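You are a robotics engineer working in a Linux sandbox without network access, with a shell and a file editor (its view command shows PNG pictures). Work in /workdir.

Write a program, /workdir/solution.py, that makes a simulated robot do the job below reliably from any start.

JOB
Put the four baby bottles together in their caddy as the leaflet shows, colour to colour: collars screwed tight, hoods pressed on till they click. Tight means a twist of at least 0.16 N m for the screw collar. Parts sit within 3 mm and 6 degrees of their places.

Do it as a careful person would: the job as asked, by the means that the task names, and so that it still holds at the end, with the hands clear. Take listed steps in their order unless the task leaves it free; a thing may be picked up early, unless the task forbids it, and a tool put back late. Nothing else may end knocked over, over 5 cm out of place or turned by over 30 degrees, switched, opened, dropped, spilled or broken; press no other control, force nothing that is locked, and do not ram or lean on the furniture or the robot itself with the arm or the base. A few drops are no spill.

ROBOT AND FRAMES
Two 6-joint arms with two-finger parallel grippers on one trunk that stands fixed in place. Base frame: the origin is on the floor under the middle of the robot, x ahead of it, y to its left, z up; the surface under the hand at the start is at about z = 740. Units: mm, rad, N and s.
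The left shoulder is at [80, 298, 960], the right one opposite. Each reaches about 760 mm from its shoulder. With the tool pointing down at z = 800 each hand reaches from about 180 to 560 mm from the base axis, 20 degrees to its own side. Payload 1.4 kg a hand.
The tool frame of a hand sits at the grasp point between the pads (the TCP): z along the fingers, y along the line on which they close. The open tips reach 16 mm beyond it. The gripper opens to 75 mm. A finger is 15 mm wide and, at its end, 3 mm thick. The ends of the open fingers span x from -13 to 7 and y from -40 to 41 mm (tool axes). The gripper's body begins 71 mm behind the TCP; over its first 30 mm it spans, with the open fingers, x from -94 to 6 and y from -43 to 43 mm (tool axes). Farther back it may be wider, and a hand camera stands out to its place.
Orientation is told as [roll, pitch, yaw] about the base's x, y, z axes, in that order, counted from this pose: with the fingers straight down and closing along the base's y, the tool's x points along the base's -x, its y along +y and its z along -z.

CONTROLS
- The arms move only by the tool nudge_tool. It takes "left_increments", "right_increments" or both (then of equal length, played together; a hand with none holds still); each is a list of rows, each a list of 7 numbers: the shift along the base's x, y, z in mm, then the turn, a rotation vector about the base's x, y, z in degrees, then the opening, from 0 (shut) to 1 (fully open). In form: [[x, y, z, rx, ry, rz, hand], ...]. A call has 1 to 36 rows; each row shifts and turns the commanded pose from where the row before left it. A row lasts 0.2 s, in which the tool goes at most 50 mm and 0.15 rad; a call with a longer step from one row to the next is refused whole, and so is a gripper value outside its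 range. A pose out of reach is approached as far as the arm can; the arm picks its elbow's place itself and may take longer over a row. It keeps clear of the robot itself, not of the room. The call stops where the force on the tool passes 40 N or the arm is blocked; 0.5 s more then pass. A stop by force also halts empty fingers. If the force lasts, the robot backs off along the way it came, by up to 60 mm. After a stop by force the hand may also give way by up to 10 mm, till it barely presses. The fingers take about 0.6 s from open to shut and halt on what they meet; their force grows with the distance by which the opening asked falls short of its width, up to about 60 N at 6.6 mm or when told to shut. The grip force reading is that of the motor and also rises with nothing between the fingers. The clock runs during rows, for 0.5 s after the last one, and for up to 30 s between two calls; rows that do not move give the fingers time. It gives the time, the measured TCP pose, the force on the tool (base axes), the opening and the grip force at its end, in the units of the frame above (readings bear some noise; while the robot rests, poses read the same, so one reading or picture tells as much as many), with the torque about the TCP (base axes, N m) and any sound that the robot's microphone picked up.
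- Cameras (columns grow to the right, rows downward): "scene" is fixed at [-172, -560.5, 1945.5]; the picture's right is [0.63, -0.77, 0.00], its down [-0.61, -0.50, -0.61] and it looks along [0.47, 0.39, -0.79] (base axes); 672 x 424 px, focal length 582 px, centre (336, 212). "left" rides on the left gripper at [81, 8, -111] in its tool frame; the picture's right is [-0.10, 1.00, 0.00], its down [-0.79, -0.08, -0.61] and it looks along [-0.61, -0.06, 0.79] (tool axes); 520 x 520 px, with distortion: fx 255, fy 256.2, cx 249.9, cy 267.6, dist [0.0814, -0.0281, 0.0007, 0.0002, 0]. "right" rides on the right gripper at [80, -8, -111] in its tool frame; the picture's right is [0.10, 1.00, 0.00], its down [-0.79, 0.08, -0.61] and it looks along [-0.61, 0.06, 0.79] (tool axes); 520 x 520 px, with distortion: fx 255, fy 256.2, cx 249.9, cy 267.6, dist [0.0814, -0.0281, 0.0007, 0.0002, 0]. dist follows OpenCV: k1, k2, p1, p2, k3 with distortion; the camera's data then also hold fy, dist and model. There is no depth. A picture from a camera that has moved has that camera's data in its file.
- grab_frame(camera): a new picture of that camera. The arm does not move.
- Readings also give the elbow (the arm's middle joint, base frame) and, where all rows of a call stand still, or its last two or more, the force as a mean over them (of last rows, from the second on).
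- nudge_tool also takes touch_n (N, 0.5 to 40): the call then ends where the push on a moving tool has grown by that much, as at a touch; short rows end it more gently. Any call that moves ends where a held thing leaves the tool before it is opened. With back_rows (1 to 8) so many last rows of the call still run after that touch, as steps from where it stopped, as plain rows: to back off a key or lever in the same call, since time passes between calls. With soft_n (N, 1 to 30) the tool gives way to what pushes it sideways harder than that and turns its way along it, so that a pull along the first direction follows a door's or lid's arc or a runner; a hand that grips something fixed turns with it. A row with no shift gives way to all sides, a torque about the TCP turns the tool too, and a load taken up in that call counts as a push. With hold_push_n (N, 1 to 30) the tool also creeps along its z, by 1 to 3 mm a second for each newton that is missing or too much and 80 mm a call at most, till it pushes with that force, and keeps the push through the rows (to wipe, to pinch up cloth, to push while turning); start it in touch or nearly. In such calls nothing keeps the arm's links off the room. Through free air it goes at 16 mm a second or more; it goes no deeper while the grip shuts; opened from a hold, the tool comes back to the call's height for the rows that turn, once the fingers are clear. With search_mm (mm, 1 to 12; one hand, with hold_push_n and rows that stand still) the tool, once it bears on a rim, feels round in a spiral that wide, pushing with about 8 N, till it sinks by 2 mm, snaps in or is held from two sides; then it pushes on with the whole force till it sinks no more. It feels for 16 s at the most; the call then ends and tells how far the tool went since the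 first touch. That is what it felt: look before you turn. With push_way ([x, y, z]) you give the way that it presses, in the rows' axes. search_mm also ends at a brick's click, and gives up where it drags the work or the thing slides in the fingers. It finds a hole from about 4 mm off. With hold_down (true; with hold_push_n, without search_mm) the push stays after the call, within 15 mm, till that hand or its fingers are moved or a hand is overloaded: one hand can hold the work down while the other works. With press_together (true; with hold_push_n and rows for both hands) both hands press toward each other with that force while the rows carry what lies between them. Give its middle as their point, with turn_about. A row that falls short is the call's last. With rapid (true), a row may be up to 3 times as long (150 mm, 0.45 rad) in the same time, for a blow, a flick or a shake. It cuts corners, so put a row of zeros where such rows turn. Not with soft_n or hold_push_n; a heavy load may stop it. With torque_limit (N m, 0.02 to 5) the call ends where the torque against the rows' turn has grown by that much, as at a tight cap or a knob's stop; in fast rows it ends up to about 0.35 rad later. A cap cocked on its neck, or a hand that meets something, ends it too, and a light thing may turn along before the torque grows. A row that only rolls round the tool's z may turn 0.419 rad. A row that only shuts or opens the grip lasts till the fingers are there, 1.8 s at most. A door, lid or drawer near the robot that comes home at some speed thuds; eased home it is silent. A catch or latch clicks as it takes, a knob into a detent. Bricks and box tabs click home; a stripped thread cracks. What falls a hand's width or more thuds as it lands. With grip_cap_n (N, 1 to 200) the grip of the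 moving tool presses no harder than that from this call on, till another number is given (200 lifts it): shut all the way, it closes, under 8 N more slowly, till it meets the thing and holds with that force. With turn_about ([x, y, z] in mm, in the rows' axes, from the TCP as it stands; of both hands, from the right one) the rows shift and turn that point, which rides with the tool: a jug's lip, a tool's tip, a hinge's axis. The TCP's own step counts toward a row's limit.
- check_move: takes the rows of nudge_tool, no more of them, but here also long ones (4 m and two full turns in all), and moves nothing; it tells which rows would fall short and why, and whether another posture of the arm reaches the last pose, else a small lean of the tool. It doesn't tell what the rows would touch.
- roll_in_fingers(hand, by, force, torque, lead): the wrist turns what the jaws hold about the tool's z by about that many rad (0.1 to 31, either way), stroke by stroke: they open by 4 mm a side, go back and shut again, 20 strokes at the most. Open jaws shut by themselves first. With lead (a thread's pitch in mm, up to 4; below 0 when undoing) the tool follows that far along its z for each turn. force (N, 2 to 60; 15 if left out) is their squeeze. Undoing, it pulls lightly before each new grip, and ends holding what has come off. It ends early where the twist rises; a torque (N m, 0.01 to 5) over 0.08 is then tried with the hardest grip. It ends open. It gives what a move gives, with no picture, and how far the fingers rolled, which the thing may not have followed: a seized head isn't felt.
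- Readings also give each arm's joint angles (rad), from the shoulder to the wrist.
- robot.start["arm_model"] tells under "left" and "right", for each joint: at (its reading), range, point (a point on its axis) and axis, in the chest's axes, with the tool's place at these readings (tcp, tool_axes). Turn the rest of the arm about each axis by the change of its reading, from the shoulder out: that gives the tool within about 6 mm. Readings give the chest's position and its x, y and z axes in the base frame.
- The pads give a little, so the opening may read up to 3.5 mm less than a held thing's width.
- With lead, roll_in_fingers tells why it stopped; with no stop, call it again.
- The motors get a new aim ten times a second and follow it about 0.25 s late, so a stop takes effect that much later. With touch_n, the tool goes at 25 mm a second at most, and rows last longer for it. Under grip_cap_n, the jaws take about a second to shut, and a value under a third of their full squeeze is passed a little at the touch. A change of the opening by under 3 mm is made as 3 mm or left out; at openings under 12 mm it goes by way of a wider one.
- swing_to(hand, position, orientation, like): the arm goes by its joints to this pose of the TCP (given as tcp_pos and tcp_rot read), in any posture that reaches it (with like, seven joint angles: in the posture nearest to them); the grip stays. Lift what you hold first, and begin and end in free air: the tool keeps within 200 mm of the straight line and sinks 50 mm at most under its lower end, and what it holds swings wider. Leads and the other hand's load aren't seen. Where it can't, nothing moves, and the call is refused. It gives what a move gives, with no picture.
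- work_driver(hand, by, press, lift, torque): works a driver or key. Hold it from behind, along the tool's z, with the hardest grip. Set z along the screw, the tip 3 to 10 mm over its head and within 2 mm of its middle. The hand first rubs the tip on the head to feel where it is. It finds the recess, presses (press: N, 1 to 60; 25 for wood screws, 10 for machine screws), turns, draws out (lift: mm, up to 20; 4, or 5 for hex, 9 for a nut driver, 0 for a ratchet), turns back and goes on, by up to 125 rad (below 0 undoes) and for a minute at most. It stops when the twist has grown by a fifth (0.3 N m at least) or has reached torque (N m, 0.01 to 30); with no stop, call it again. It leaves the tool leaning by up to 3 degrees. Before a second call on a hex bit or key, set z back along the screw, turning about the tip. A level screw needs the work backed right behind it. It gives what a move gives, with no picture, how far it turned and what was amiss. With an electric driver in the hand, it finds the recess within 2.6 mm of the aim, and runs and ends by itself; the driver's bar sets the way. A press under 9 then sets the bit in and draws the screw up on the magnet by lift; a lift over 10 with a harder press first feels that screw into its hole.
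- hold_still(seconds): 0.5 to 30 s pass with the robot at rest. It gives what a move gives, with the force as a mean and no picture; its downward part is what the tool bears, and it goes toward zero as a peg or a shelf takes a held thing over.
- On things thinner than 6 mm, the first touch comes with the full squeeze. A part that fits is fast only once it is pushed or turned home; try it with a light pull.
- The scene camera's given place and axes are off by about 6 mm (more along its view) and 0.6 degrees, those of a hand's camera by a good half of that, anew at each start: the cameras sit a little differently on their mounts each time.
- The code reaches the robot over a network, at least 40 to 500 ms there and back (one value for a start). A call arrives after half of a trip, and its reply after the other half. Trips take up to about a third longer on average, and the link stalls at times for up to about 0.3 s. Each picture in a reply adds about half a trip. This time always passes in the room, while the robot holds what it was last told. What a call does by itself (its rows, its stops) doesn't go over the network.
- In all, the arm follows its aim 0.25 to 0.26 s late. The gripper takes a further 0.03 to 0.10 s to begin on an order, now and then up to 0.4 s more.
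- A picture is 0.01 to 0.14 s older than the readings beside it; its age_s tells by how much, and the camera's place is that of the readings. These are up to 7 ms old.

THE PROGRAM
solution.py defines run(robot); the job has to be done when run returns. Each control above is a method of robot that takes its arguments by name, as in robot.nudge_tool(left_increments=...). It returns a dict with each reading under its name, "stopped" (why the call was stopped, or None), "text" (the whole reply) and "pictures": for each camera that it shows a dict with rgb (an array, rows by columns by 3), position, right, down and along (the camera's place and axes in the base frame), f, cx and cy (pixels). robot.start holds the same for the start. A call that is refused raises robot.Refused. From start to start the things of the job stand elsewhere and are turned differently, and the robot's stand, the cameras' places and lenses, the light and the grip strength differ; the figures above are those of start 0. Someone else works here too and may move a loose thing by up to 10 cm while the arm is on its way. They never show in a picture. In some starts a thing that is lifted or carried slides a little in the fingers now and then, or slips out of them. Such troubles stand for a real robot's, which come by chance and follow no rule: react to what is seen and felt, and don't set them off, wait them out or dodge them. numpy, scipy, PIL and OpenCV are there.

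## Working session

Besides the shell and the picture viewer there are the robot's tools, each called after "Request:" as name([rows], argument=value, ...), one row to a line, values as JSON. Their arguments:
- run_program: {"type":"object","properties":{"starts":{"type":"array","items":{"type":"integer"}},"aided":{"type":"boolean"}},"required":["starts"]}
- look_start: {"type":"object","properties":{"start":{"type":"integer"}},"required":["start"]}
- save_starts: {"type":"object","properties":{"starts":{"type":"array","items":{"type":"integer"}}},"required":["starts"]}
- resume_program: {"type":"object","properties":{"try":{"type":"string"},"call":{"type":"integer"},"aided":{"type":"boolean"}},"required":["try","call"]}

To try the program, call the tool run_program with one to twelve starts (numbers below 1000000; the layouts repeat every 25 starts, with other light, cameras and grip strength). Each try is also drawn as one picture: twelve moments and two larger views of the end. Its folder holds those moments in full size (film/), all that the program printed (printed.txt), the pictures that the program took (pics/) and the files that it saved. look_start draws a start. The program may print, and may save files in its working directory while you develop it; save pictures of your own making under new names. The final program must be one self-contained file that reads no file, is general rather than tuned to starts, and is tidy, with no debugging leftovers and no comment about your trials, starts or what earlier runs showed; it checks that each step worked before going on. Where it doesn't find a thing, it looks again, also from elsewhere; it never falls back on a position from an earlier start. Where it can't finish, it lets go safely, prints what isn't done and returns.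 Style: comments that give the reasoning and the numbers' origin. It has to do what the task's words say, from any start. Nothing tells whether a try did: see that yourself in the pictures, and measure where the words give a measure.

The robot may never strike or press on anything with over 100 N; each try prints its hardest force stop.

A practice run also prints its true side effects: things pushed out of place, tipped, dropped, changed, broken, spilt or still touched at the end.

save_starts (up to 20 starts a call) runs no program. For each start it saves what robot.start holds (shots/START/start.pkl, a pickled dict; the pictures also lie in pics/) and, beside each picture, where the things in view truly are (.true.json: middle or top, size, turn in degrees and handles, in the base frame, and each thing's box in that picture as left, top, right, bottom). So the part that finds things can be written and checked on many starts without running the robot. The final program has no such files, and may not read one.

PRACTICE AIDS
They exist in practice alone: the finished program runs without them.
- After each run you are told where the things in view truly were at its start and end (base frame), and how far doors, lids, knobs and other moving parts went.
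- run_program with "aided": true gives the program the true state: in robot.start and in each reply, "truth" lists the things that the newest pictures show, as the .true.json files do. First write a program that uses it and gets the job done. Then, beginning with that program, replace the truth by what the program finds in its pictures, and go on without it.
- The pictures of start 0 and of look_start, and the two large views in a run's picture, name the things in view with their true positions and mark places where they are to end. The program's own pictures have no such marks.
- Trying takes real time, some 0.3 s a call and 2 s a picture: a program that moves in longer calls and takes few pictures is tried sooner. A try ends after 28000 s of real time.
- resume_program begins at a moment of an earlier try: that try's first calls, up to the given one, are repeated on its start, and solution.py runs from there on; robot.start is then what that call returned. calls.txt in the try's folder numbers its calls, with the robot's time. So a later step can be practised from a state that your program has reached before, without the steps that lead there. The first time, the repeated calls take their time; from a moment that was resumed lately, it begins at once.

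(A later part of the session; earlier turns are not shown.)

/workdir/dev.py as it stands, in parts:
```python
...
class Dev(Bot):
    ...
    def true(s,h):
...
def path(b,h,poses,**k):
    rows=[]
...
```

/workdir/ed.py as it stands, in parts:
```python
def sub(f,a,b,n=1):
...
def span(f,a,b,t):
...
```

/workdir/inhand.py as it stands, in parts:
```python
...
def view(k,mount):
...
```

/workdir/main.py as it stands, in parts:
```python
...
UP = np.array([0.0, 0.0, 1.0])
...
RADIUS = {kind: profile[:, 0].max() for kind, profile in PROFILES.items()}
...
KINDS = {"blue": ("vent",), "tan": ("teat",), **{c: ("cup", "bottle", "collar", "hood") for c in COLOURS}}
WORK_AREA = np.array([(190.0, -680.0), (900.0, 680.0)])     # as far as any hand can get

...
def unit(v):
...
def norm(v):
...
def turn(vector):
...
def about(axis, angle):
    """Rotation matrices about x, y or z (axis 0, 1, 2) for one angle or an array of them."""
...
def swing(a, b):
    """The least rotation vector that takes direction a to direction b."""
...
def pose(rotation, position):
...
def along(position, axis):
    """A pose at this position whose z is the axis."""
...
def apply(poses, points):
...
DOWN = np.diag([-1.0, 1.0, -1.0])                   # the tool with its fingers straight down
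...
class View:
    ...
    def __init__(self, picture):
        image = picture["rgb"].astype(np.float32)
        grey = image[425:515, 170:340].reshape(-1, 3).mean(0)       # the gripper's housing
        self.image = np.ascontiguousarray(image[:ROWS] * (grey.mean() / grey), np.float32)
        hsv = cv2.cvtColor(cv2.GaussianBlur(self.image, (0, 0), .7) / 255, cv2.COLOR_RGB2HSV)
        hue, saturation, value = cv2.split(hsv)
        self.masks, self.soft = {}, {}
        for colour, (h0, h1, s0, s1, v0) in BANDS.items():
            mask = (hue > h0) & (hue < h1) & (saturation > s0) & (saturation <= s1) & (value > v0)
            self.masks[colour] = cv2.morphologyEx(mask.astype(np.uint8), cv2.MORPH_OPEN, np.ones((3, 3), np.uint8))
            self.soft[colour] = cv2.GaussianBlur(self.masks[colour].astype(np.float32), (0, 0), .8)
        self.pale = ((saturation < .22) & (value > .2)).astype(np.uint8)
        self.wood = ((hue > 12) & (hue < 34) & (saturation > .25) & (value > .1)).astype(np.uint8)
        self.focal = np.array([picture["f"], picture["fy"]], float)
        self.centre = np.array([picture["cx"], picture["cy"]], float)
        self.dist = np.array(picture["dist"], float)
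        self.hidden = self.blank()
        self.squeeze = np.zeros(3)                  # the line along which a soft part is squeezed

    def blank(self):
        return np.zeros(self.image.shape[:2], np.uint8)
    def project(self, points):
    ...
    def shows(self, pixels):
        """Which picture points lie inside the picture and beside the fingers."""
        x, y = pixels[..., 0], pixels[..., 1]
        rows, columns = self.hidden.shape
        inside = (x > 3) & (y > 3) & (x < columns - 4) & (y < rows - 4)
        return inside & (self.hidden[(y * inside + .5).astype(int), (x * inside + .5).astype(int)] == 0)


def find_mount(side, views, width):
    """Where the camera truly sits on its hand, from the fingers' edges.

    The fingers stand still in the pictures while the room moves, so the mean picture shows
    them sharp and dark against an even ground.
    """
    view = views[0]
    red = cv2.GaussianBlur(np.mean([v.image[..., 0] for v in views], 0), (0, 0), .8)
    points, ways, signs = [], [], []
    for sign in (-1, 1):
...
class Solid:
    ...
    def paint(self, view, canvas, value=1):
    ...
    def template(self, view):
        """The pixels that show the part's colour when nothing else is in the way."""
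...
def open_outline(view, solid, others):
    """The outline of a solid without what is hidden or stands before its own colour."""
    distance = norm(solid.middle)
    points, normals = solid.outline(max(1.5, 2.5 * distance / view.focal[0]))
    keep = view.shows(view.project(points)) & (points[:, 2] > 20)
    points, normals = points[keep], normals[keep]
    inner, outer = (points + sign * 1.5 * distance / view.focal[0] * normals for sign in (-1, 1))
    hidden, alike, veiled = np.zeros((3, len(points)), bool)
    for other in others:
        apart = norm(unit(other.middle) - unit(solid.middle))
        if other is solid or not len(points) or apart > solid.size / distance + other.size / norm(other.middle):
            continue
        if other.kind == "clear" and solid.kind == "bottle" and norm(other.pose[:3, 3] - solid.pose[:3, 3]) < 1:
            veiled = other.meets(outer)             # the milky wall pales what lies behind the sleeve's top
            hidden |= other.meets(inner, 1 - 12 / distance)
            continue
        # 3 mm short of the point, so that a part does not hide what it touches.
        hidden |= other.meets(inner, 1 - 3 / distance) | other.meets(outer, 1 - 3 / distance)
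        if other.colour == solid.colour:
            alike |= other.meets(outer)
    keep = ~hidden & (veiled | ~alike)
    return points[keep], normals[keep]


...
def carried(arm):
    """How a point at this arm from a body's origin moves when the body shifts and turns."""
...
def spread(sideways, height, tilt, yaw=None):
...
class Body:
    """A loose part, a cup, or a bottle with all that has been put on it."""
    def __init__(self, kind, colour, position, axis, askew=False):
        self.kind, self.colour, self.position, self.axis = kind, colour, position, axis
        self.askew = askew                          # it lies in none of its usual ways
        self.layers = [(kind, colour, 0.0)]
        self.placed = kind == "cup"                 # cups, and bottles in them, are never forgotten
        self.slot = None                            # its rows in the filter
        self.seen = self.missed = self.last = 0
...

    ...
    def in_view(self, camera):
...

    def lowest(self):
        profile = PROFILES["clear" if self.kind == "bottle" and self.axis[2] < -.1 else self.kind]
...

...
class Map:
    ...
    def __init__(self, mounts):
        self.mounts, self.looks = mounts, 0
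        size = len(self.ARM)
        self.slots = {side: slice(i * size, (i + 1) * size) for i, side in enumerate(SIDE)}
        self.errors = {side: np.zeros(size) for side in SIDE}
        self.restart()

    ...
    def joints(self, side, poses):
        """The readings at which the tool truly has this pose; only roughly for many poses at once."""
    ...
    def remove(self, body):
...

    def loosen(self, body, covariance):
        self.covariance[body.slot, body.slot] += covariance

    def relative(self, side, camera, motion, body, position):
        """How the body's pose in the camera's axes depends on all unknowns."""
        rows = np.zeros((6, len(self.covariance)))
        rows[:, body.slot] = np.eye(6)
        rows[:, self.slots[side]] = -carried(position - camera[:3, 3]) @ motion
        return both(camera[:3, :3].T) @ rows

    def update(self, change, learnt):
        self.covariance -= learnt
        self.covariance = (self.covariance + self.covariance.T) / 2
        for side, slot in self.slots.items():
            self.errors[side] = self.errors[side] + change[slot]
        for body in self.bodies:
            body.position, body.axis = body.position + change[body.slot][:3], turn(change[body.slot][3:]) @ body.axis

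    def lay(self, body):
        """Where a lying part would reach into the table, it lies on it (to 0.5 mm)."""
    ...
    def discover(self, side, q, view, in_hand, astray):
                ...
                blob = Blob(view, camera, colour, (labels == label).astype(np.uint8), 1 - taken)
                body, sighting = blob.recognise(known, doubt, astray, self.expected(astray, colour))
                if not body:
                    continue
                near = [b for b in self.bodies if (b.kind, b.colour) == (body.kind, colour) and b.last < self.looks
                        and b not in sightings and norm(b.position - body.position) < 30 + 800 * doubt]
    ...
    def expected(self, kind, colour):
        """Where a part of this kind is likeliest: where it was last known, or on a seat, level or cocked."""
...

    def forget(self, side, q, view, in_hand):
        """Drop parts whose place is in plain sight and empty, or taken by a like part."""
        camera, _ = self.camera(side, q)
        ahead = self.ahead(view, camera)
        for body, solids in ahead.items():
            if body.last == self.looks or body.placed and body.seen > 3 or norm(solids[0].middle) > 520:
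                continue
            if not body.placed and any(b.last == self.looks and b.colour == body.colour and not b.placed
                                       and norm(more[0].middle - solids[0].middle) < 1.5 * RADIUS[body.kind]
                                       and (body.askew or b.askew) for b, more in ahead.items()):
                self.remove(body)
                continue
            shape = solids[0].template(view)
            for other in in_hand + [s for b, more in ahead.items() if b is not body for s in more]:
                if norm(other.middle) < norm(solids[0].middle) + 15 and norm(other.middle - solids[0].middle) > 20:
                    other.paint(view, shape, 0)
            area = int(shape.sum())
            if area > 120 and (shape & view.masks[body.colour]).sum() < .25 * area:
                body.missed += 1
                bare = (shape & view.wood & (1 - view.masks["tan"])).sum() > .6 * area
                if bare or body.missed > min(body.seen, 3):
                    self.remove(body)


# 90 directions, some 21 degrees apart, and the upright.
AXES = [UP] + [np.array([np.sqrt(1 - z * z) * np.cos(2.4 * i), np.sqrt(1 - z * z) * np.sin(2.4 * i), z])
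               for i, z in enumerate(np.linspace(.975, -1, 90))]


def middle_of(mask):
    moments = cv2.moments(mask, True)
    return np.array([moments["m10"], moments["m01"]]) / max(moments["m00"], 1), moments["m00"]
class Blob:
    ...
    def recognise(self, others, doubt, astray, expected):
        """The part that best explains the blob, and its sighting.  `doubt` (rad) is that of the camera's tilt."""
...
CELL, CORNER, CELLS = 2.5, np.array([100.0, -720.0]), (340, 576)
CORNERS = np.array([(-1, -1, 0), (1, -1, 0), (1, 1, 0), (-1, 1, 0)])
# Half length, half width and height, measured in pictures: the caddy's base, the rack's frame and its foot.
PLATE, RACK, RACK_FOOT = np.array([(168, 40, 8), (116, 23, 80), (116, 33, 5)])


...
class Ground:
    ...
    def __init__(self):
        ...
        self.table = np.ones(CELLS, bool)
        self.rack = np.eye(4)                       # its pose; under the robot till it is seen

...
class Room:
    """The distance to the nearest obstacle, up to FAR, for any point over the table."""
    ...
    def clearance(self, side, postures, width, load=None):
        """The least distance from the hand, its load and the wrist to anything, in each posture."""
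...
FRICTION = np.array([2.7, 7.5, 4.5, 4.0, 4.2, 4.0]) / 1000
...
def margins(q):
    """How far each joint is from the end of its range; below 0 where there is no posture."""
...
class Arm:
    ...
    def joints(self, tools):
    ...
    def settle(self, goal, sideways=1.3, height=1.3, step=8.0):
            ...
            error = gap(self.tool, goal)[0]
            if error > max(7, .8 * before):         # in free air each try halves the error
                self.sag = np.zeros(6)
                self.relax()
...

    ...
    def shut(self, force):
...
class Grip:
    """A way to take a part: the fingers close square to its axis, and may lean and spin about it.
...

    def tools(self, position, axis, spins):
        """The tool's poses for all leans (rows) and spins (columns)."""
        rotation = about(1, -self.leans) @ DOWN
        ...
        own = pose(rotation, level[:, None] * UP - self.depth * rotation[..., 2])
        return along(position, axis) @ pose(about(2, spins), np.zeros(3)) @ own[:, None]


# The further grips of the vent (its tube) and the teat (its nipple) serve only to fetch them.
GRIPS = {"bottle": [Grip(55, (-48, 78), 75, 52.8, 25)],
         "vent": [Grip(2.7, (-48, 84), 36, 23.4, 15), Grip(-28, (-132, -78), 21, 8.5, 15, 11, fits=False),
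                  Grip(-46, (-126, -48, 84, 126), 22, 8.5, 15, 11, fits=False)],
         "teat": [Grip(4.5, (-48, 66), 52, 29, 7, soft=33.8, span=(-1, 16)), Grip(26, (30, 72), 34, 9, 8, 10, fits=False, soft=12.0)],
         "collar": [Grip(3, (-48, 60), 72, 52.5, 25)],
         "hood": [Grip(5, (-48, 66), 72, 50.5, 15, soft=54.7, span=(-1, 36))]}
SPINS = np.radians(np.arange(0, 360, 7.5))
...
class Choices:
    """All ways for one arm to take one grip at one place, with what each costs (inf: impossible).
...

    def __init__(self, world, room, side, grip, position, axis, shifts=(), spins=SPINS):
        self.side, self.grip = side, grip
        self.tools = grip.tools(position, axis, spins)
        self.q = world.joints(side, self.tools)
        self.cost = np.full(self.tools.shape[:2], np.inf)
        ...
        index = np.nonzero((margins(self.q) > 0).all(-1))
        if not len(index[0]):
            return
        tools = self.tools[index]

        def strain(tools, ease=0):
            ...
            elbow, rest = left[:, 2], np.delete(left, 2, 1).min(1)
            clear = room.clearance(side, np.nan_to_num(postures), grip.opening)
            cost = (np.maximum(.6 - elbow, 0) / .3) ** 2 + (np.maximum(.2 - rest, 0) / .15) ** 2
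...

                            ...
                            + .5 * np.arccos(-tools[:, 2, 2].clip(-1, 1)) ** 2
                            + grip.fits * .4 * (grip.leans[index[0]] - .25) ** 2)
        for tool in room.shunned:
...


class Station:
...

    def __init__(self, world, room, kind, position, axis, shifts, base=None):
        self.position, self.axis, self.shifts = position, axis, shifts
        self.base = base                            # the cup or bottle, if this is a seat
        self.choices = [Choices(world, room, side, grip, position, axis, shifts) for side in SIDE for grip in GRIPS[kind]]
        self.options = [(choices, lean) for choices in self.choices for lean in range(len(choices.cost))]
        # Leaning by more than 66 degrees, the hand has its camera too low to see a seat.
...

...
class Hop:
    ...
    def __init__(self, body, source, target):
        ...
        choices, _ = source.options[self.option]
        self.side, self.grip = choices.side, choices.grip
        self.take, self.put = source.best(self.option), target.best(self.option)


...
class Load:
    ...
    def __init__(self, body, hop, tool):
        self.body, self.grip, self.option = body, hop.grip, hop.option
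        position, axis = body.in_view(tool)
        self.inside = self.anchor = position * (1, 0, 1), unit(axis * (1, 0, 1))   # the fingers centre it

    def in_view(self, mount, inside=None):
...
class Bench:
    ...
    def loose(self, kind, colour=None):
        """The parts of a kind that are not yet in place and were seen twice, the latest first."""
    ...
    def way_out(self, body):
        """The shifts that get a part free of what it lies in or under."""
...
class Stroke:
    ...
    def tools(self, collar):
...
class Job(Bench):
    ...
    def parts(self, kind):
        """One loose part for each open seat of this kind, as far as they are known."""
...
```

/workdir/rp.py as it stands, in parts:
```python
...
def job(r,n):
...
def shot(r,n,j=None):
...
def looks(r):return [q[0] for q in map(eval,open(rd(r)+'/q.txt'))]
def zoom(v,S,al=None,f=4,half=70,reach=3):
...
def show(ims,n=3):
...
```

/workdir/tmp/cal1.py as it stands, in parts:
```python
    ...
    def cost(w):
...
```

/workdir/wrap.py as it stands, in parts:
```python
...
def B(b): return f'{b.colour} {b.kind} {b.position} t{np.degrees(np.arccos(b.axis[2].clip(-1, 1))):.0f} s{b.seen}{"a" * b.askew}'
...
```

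View /workdir/tmp/a.png

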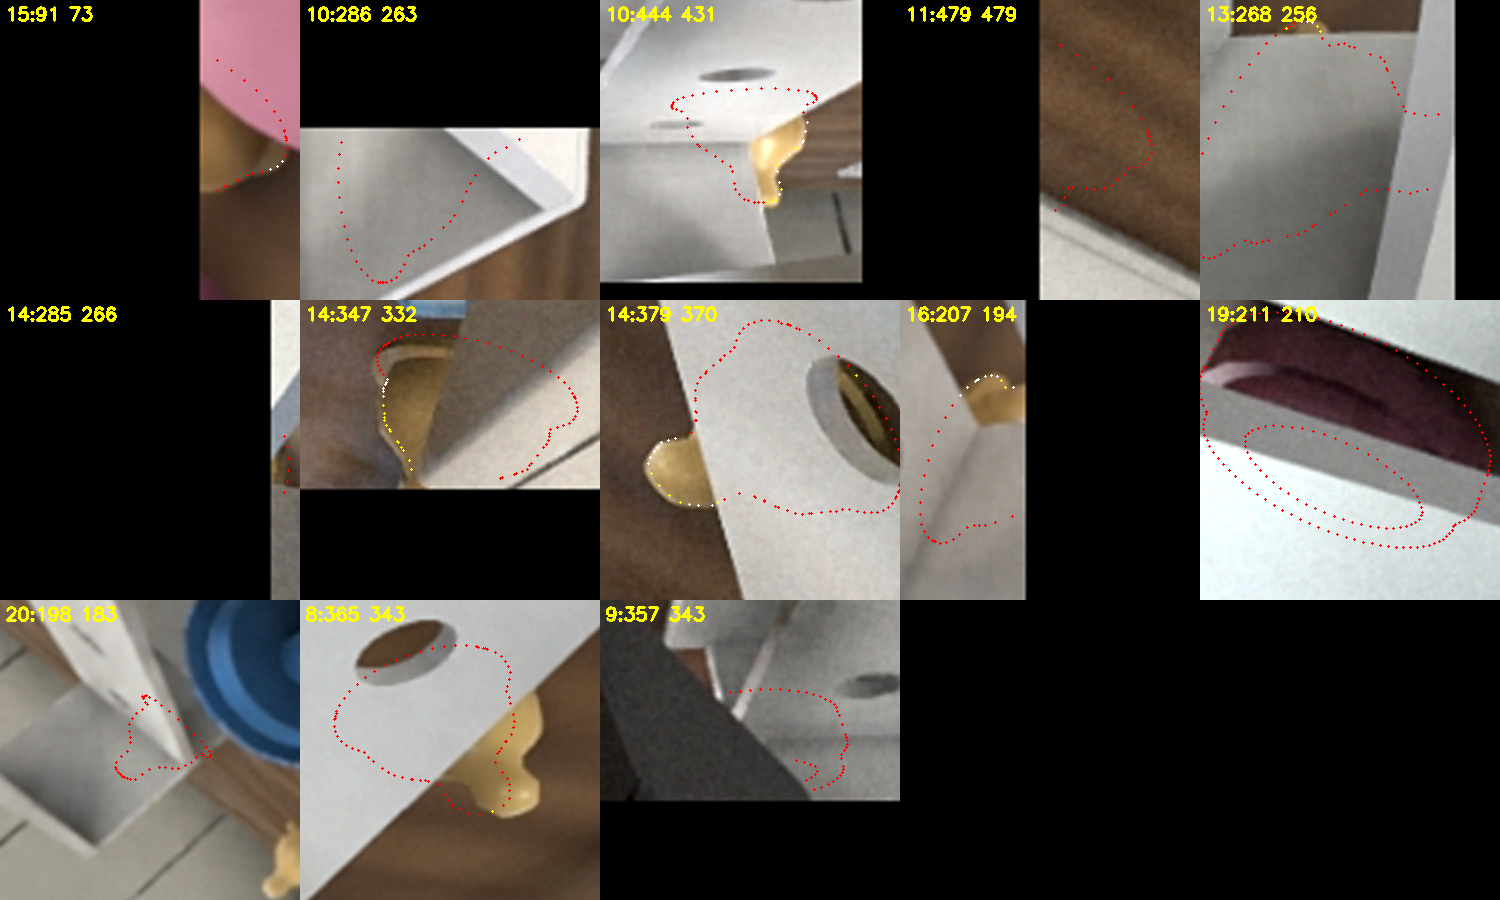

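```bash
cd /workdir; cat > tmp/h6.py <<'E'
from rp import *
def best(j,room,b,grip,d):
    pivot=b.position+grip.height*b.axis;ax=about(2,np.radians(d))@b.axis
    return min(Choices(j.world,room,s,grip,pivot-grip.height*ax,ax,j.way_out(b)).cost.min() for s in ['right'])
for r,n in (('052_start16',289),('052_start18',279),('052_start19',268)):
    j=job(r,n);b=[b for b in j.parts('vent') if b.position[0]>600][0];room=j.room(b);print(r,B(b))
    for h,leans in ((-18,(-132,-84)),(-28,(-132,-78)),(-46,(-132,-48,72,132)),(-60,(-132,-48,48,132))):
        print(h,[round(best(j,room,b,Grip(h,leans,{0:21,20:26,35:34,50:44}[abs(d)],8.5,15,11,fits=False),d),1) for d in(-50,-35,-20,0,20,35,50)])
room=Room(j.world,np.zeros(CELLS,np.uint8),[],None,[]);j.way_out=lambda b:[20*UP]
for rr in (600,640,670,700,720):
    for name,ds in (('0',(0,)),('35',(0,-35,35)),('50',(0,-35,35,-50,50))):
        out=[]
        for a in range(0,360,30):
            ax=about(2,np.radians(a))@about(1,np.radians(78))@UP;b=Body('vent','blue',np.array([60+rr,-300,760.])+32*ax*(1,1,0),ax)
            c=[best(j,room,b,g,0) for g in GRIPS['vent']]+[best(j,room,b,Grip(h,l,{35:34,50:44}[abs(d)],8.5,15,11,fits=False),d) for d in ds if d for h,l in((-28,(-132,-78)),(-46,(-132,-48,84,132)))]
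            out.append(min(c))
        print(rr,name,np.round(out,1))
E
time ./py tmp/h6.py
```

```text
052_start16 blue vent [ 633.77 -496.97  760.78] t78 s6
-18 [np.float64(inf), np.float64(inf), np.float64(inf), np.float64(inf), np.float64(inf), np.float64(inf), np.float64(inf)]
-28 [np.float64(inf), np.float64(inf), np.float64(inf), np.float64(inf), np.float64(inf), np.float64(inf), np.float64(inf)]
-46 [np.float64(inf), np.float64(inf), np.float64(2.8), np.float64(inf), np.float64(inf), np.float64(inf), np.float64(inf)]
-60 [np.float64(inf), np.float64(inf), np.float64(inf), np.float64(inf), np.float64(inf), np.float64(inf), np.float64(inf)]
052_start18 blue vent [ 663.34 -360.9   760.36] t79 s7
-18 [np.float64(inf), np.float64(inf), np.float64(inf), np.float64(inf), np.float64(inf), np.float64(inf), np.float64(inf)]
-28 [np.float64(inf), np.float64(inf), np.float64(inf), np.float64(inf), np.float64(inf), np.float64(inf), np.float64(inf)]
-46 [np.float64(inf), np.float64(inf), np.float64(inf), np.float64(inf), np.float64(inf), np.float64(inf), np.float64(inf)]
-60 [np.float64(inf), np.float64(inf), np.float64(inf), np.float64(inf), np.float64(inf), np.float64(inf), np.float64(inf)]
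052_start19 blue vent [ 616.62 -511.41  759.62] t78 s6
-18 [np.float64(inf), np.float64(inf), np.float64(inf), np.float64(inf), np.float64(inf), np.float64(inf), np.float64(inf)]
-28 [np.float64(inf), np.float64(inf), np.float64(inf), np.float64(inf), np.float64(inf), np.float64(inf), np.float64(inf)]
-46 [np.float64(inf), np.float64(inf), np.float64(inf), np.float64(3.4), np.float64(3.8), np.float64(2.7), np.float64(inf)]
-60 [np.float64(inf), np.float64(inf), np.float64(inf), np.float64(inf), np.float64(inf), np.float64(inf), np.float64(inf)]
600 0 [0.1 0.2 0.5 0.3 0.3 0.4 0.1 0.4 0.3 0.3 0.6 0.2]
600 35 [0.1 0.1 0.2 0.3 0.2 0.1 0.1 0.1 0.2 0.3 0.2 0.1]
600 50 [0.1 0.1 0.1 0.3 0.1 0.1 0.1 0.1 0.1 0.3 0.1 0.1]
640 0 [0.3 0.3 3.1 0.3 0.3 0.6 0.6 0.6 0.3 0.3 1.6 0.3]
640 35 [0.3 0.3 0.3 0.3 0.3 0.6 0.6 0.6 0.3 0.3 0.4 0.3]
640 50 [0.3 0.3 0.3 0.3 0.3 0.6 0.6 0.6 0.3 0.3 0.3 0.3]
670 0 [0.4 0.8 inf 0.4 0.6 0.6 0.6 0.6 0.7 0.4 inf 0.9]
670 35 [0.4 0.4 1.  0.4 0.6 0.6 0.6 0.6 0.7 0.4 1.  0.4]
670 50 [0.4 0.4 0.5 0.4 0.6 0.6 0.6 0.6 0.7 0.4 0.5 0.4]
700 0 [1.7 inf inf 0.7 0.9 0.6 0.6 0.6 0.9 0.7 inf inf]
700 35 [1.7 inf inf 0.7 0.9 0.6 0.6 0.6 0.9 0.7 inf inf]
700 50 [1.7 inf inf 0.7 0.9 0.6 0.6 0.6 0.9 0.7 inf inf]
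720 0 [inf inf inf 1.7 1.6 0.7 0.6 0.7 1.5 1.7 inf inf]
720 35 [inf inf inf 1.7 1.6 0.7 0.6 0.7 1.5 1.7 inf inf]
720 50 [inf inf inf 1.7 1.6 0.7 0.6 0.7 1.5 1.7 inf inf]
real	0m10.992s
user	0m10.893s
sys	0m0.092s
```

```bash
cd /workdir; cat > tmp/h7.py <<'E'
from rp import *
for r,n in (('052_start16',289),('052_start18',279)):
    j=job(r,n);b=[b for b in j.parts('vent') if b.position[0]>600][0];room=j.room(b);print(r,B(b),j.ground.rack[:2,3],[B(x) for x in j.world.bodies if norm(x.position-b.position)<170 and x is not b])
    H,T,Ro=np.meshgrid(np.radians(np.arange(-120,121,5)),np.radians(np.arange(10,75,4)),np.radians(np.arange(-180,180,6)),indexing='ij')
    R=(about(2,H)@about(1,-T)@about(2,Ro-H)@DOWN).reshape(-1,3,3)
    for h in(-18,-28,-46,-60):
        p=b.position+h*b.axis;tools=pose(R,p-11*R[:,:,2]);q=j.world.joints('right',tools);m=margins(q);ok=(m[:,2]>.3)&(m>.08).all(1)
        mis=np.degrees(np.arcsin(abs(R[ok][:,:,1]@b.axis)));out=[]
        for lo,hi,w in((0,5,21),(5,20,26),(20,35,32),(35,50,40),(50,90,0)):
            s=(mis>=lo)&(mis<hi);c=room.clearance('right',q[ok][s],w) if s.any() else np.array([-9])
            out.append(f'{lo}-{hi}: {c.max():.0f} n{(c>=8).sum()}')
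        print(h,*out,sep=' | ')
E
time ./py tmp/h7.py
```

```text
052_start16 blue vent [ 633.77 -496.97  760.78] t78 s6 [ 474.54 -427.08] ['tan teat [ 650.18 -376.75  740.57] t0 s3']
-18 | 0-5: 7 n0 | 5-20: 16 n39 | 20-35: 20 n66 | 35-50: 15 n43 | 50-90: 30 n536
-28 | 0-5: 6 n0 | 5-20: 15 n26 | 20-35: 12 n20 | 35-50: 8 n5 | 50-90: 25 n348
-46 | 0-5: 2 n0 | 5-20: 4 n0 | 20-35: 0 n0 | 35-50: 0 n0 | 50-90: 10 n34
-60 | 0-5: 0 n0 | 5-20: 0 n0 | 20-35: 0 n0 | 35-50: 0 n0 | 50-90: 0 n0
052_start18 blue vent [ 663.34 -360.9   760.36] t79 s7 [ 515.04 -346.36] ['tan teat [ 650.77 -248.66  740.57] t0 s19', 'tan teat [ 569.91 -267.54  740.46] t0 s24']
-18 | 0-5: 0 n0 | 5-20: 5 n0 | 20-35: 5 n0 | 35-50: 0 n0 | 50-90: 10 n1
-28 | 0-5: 0 n0 | 5-20: 5 n0 | 20-35: 2 n0 | 35-50: 0 n0 | 50-90: 10 n1
-46 | 0-5: 0 n0 | 5-20: 0 n0 | 20-35: 8 n1 | 35-50: 5 n0 | 50-90: 7 n0
-60 | 0-5: -3 n0 | 5-20: -1 n0 | 20-35: -2 n0 | 35-50: -2 n0 | 50-90: 3 n0
real	0m2.092s
user	0m1.846s
sys	0m0.243s
```

```bash
cd /workdir; sed -i 's/room=j.room(b);print/room=j.room(b,*[x for x in j.world.bodies if x.kind=="teat"]);print/; s/(.052_start16.,289),//; s/(\(.052_start18.,279\)))/((\1),))/' tmp/h7.py; sed -i 's/for r,n in .*/for r,n in [("052_start18",279)]:/' tmp/h7.py; cat >> tmp/h7.py <<'E'
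        if h in(-18,-28,-46):
            c=room.clearance('right',q[ok],24);i=np.argsort(-np.minimum(c,10)+mis/10)[:3]
            for k in i:print('   ',c[k].round(),mis[k].round(),np.degrees([H.ravel()[ok][k],T.ravel()[ok][k],Ro.ravel()[ok][k]]),q[ok][k],'y',R[ok][k][:,1])
E
./py tmp/h7.py; ./py - <<'E'
from rp import *
r='052_start18';print(looks(r)[-75:-55])
E
```

```text
052_start18 blue vent [ 663.34 -360.9   760.36] t79 s7 [ 515.04 -346.36] ['tan teat [ 650.77 -248.66  740.57] t0 s19', 'tan teat [ 569.91 -267.54  740.46] t0 s24']
-18 | 0-5: 0 n0 | 5-20: 5 n0 | 20-35: 5 n0 | 35-50: 0 n0 | 50-90: 10 n1
    8.0 32.0 [ 35.  42. -72.] [-0.31  1.45  0.55  0.66  0.99  1.03] y [0.75 0.17 0.64]
    7.0 26.0 [ 20.  34. -60.] [-0.24  1.37  0.61  0.67  1.24  0.82] y [0.71 0.44 0.55]
    7.0 28.0 [ 25.  38. -66.] [-0.27  1.34  0.72  0.56  1.14  0.93] y [0.72 0.32 0.62]
-28 | 0-5: 0 n0 | 5-20: 5 n0 | 20-35: 2 n0 | 35-50: 0 n0 | 50-90: 10 n1
    7.0 30.0 [ 15.  34. -66.] [-0.23  1.38  0.6   0.64  1.28  0.93] y [0.75 0.36 0.55]
    5.0 22.0 [ 10.  34. -54.] [-0.21  1.36  0.61  0.62  1.34  0.73] y [0.66 0.56 0.5 ]
    6.0 31.0 [ 20.  38. -72.] [-0.26  1.34  0.74  0.51  1.19  1.04] y [0.75 0.24 0.62]
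-46 | 0-5: 0 n0 | 5-20: 2 n0 | 20-35: 8 n1 | 35-50: 5 n0 | 50-90: 7 n0
    8.0 27.0 [10. 42. 12.] [-0.15  1.3   0.77  0.38  1.34 -0.34] y [-0.2   0.98 -0.02]
    8.0 29.0 [15. 42. 12.] [-0.17  1.34  0.69  0.44  1.27 -0.34] y [-0.22  0.97  0.04]
    7.0 23.0 [10. 42.  6.] [-0.16  1.31  0.75  0.39  1.33 -0.24] y [-0.12  0.99  0.05]
-60 | 0-5: -3 n0 | 5-20: -1 n0 | 20-35: -2 n0 | 35-50: -2 n0 | 50-90: 3 n0
[303, 305, 307, 309, 311, 314, 316, 318, 321, 323, 326, 328, 330, 333, 335, 337, 339, 341, 343, 345]
```

```bash
cd /workdir; cp -r src tmp/src_052; cat ed.py | head -20; cat > tmp/e1.py <<'E'
import sys;sys.path.insert(0,'/workdir')
from ed import *
# ---- the rack as something that hides parts
sub(1,'''WORK_AREA = np.array''','''# Half length, half width and height, measured in pictures: the caddy's base, the rack's frame and its foot.
PLATE, RACK, RACK_FOOT = np.array([(168, 40, 8), (116, 23, 80), (116, 33, 5)])
WORK_AREA = np.array''')
sub(4,'''# Half length, half width and height, measured in pictures: the caddy's base, the rack's frame and its foot.
PLATE, RACK, RACK_FOOT = np.array([(168, 40, 8), (116, 23, 80), (116, 33, 5)])
''','')
sub(2,'''        self.squeeze = np.zeros(3)                  # the line along which a soft part is squeezed
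''','''        self.squeeze = np.zeros(3)                  # the line along which a soft part is squeezed
        self.in_rack = None                         # the camera's pose in the drying rack's axes, if that is known
''')
sub(2,'''        return inside & (self.hidden[(y * inside + .5).astype(int), (x * inside + .5).astype(int)] == 0)
''','''        return inside & (self.hidden[(y * inside + .5).astype(int), (x * inside + .5).astype(int)] == 0)

    def behind_rack(self, points):
        """Which points are hidden by the rack's top plate or by one of its two end walls."""
        hidden = np.zeros(len(points), bool)
        if self.in_rack is not None:
            eye, rays = self.in_rack[:3, 3], points @ self.in_rack[:3, :3].T
            for axis, level in (2, RACK[2] - 2), (0, RACK[0] - 2), (0, 2 - RACK[0]):
                share = (level - eye[axis]) / (rays[:, axis] + 1e-9)
                hidden |= (share > 0) & (share < 1) & (abs(eye + share[:, None] * rays) < RACK + 2).all(1)
        return hidden
''')
sub(2,'''    keep = view.shows(view.project(points)) & (points[:, 2] > 20)
''','''    keep = view.shows(view.project(points)) & (points[:, 2] > 20) & ~view.behind_rack(points)
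''')
sub(3,'''    def lowest(self):''','''    def exposed(self, view, camera):
        """The share of the part that lies in the picture, and neither behind the fingers nor behind the rack."""
        points = self.points(self.in_view(camera))
        return np.mean(view.shows(view.project(points)) & (points[:, 2] > 20) & ~view.behind_rack(points))

    def lowest(self):''')
sub(3,'''        self.mounts, self.looks = mounts, 0
''','''        self.mounts, self.looks = mounts, 0
        self.cups = {}                              # by colour, once the caddy is found
        self.caddy_missed = 0                       # pictures in a row that should have shown a cup and did not
''')
sub(3,'''    def loosen(self, body, covariance):
        self.covariance[body.slot, body.slot] += covariance
''','''    def loosen(self, body, covariance):
        self.covariance[body.slot, body.slot] += covariance

    def attach(self, body, base, height, covariance):
        """Put a part so high on another's axis: what is learnt of the one then tells of the other."""
        body.position, body.axis, link = base.position + height * base.axis, base.axis, carried(height * base.axis)
        self.covariance[body.slot] = link @ self.covariance[base.slot]
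        self.covariance[:, body.slot] = self.covariance[:, base.slot] @ link.T
        self.loosen(body, covariance)

    def move(self, bodies, motion, covariance):
        """Move parts over the table as one, with this doubt about the move of their middle."""
        rows, middle = np.zeros((len(self.covariance), 6)), np.mean([body.position for body in bodies], 0)
        for body in bodies:
            rows[body.slot] = carried(motion[:3, :3] @ (body.position - middle))
            body.position = apply(motion, body.position[None])[0]
            self.loosen(body, spread(1.5, 0, 0))    # a bottle's play in its cup
        self.covariance += rows @ covariance @ rows.T
''')
sub(3,'''                body, sighting = blob.recognise(known, doubt, astray, self.expected(astray, colour))
                if not body:
                    continue
''','''                body, sighting = blob.recognise(known, doubt, astray, self.expected(astray, colour))
                if not body or body.kind == "cup" and self.cups:
                    continue
''')
span(3,'    def forget(self','\n\n# 90 directions','''    def forget(self, side, q, view, in_hand):
        """Drop parts whose place is in plain sight and empty, or taken by a like part."""
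        camera, _ = self.camera(side, q)
        ahead, cups_missed = self.ahead(view, camera), 0
        for body, solids in ahead.items():
            if body.last == self.looks or body.turned or norm(solids[0].middle) > 520:
                continue
            if not body.placed and any(b.last == self.looks and b.colour == body.colour and not b.placed
                                       and norm(more[0].middle - solids[0].middle) < 1.5 * RADIUS[body.kind]
                                       and (body.askew or b.askew) for b, more in ahead.items()):
                self.remove(body)
                continue
            shape = solids[0].template(view)
            for other in in_hand + [s for b, more in ahead.items() if b is not body for s in more]:
                if norm(other.middle) < norm(solids[0].middle) + 15 and norm(other.middle - solids[0].middle) > 20:
                    other.paint(view, shape, 0)
            area = int(shape.sum())
            if area < 120 or body.exposed(view, camera) < .7:
                continue
            coloured = (shape & view.masks[body.colour]).sum() / area
            if body in self.cups.values():
                cups_missed += coloured < .8
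            elif coloured < .25:                    # bare wood in its place counts double
                body.missed += 1 + ((shape & view.wood & (1 - view.masks["tan"])).sum() > .6 * area)
                if body.missed > min(body.seen, 3):
                    self.remove(body)
        if any(cup.last == self.looks for cup in self.cups.values()):
            self.caddy_missed = 0
        else:
            self.caddy_missed += cups_missed > 0
''')
sub(3,'''        self.placed = kind == "cup"                 # cups, and bottles in them, are never forgotten''','''        self.placed = kind == "cup"                 # a cup, or a bottle in one''')
sub(4,'''        self.rack = np.eye(4)                       # its pose; under the robot till it is seen''','''        self.rack = np.eye(4)                       # its pose; inside the robot's stand till it is seen''')

# ---- grips
sub(6,'''    def tools(self, position, axis, spins):
        """The tool's poses for all leans (rows) and spins (columns)."""''','''    def tools(self, position, axis, spins, skew=0.0):
        """The tool's poses for all leans (rows) and spins (columns), turned by `skew` about the vertical."""''')
sub(6,'''        return along(position, axis) @ pose(about(2, spins), np.zeros(3)) @ own[:, None]
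''','''        tools = along(position, axis) @ pose(about(2, spins), np.zeros(3)) @ own[:, None]
        return pose(about(2, skew) @ tools[..., :3, :3],
                    tools[..., :3, 3] + self.depth * tools[..., :3, 2] @ (np.eye(3) - about(2, skew).T))
''')
sub(6,'''# The further grips of the vent (its tube) and the teat (its nipple) serve only to fetch them.''','''# The further grips of the vent (its tube), the teat (its nipple) and the hood (higher up) serve only to fetch them.''')
sub(6,'''                  Grip(-46, (-126, -48, 84, 126), 22, 8.5, 15, 11, fits=False)],''','''                  Grip(-46, (-126, -36, 84, 126), 22, 8.5, 15, 11, fits=False)],''')
sub(6,'''soft=54.7, span=(-1, 36))]}''','''soft=54.7, span=(-1, 36)),
                  Grip(24, (42, 66), 70, 48, 15, fits=False, soft=52.0, span=(-1, 36))]}
# Where no hand gets square to a lying vent, its tube is taken askew: the fingers swing it round as they shut.
SKEWS = np.radians([-10, 10, -20, 20, -30, 30, -42, 42])''')
sub(6,'''shifts=(), spins=SPINS):
        self.side, self.grip = side, grip
        self.tools = grip.tools(position, axis, spins)
''','''shifts=(), spins=SPINS, skew=0.0):
        self.side, self.grip = side, grip
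        self.opening = grip.opening + 20 * abs(skew)    # a pad is up to 20 mm wide
        self.tools = grip.tools(position, axis, spins, skew)
''')
sub(6,'''        if not len(index[0]):
            return''','''        if not len(index[0]) or skew and grip.fits:
            return''')
sub(6,"np.nan_to_num(postures), grip.opening)","np.nan_to_num(postures), self.opening)")
sub(6,'''                            + grip.fits * .4 * (grip.leans[index[0]] - .25) ** 2)''','''                            + grip.fits * .4 * (grip.leans[index[0]] - .25) ** 2 + 3 * abs(skew))''')
sub(6,"axis, shifts, base=None):","axis, shifts, base=None, skew=0.0):")
sub(6,'''        self.choices = [Choices(world, room, side, grip, position, axis, shifts) for side in SIDE for grip in GRIPS[kind]]
''','''        self.choices = [Choices(world, room, side, grip, position, axis, shifts, skew=skew)
                        for side in SIDE for grip in GRIPS[kind]]
''')
sub(6,"        self.side, self.grip = choices.side, choices.grip\n","        self.side, self.grip, self.opening = choices.side, choices.grip, choices.opening\n")
sub(6,'''        position, axis = body.in_view(tool)
        self.inside = self.anchor = position * (1, 0, 1), unit(axis * (1, 0, 1))   # the fingers centre it
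''','''        (position, axis), pads = body.in_view(tool), np.array([0, 0, self.grip.depth])
        square = turn(swing(axis, unit(axis * (1, 0, 1))))      # the fingers centre it and turn it square
        self.inside = self.anchor = (pads + square @ (position - pads)) * (1, 0, 1), square @ axis
''')
sub(5,'''            if error > max(7, .8 * before):         # in free air each try halves the error
''','''            # In free air each try halves the error, and the shoulder stays within twice its friction.
            if error > max(7, .8 * before) and abs(self.aim - self.q)[:2].max() > 2 * FRICTION[1]:
''')
E
./py tmp/e1.py
```

```text
def sub(f,a,b,n=1):
    f=f if '.' in str(f) else __import__('glob').glob('/workdir/src/%s_*.py'%f)[0]
    s=open(f).read(); assert s.count(a)>=1,(f,a); open(f,'w').write(s.replace(a,b) if n==0 else s.replace(a,b,n))
def span(f,a,b,t):
    "replace from a up to (not incl.) b"
    f=f if '.' in str(f) else __import__('glob').glob('/workdir/src/%s_*.py'%f)[0]
    s=open(f).read();i=s.index(a);j=s.index(b,i+1) if b else len(s);open(f,'w').write(s[:i]+t+s[j:])
```

```bash
cd /workdir; cat > tmp/h8.py <<'E'
from rp import *
r='052_start15';j=job(r,912);b=j.loose('collar')[0];ims=[]
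for k in (916,918,920):
    h,q,w,v=shot(r,k,j);cam=j.world.camera(h,q)[0];ims.append(zoom(v,b.solids(cam),f=5,half=45))
    print(norm(b.in_view(cam)[0]))
show(ims)
E
./py tmp/h8.py; grep -i caddy -m3 runs/052_start17/printed.txt; ./py - <<'E'
import json,glob
for f in sorted(glob.glob('/workdir/runs/052_start17/pics/*.true.json'))[:0]:print(f)
E
W=160 ./lg 052_start17 40 56 'cup|caddy'
```

```text
442.4696265597106
446.3407239709146
457.91194647732976
 46 90 == caddy [502.7 38.1] [477, 499, 530, 481] real 60 wait 44
 46 90 approach right purple cup [489.3 -84.1 740.] t0 s12 q [48. 109. 99. 93. 155. -1.]
 48 96 look r n5 | -purple cup [489.5 -83.9 740.] t0 s12 T [1.6 92.6 0.] tilt 0
 50 99 look r n3 | -purple cup [489.5 -83.9 740.] t0 s12 T [1.7 92.6 0.] tilt 0
 50 99 TROUBLE the purple cup is not where it was
 51 101 == caddy [502.9 38.2] [477, 499, 530, 481] real 70 wait 50
 52 107 approach left pink cup [507.4 78.9 739.9] t0 s10 q [46. 107. 103. 87. 161. 2.]
 54 112 look l n2 | -pink cup [507.4 78.8 739.9] t0 s10 T [-7.7 11.4 0.1] tilt 0
 56 115 look l n0 | -pink cup [507.4 78.8 739.9] t0 s10 T [-7.7 11.4 0.1] tilt 0
 56 115 TROUBLE the pink cup is not where it was
```

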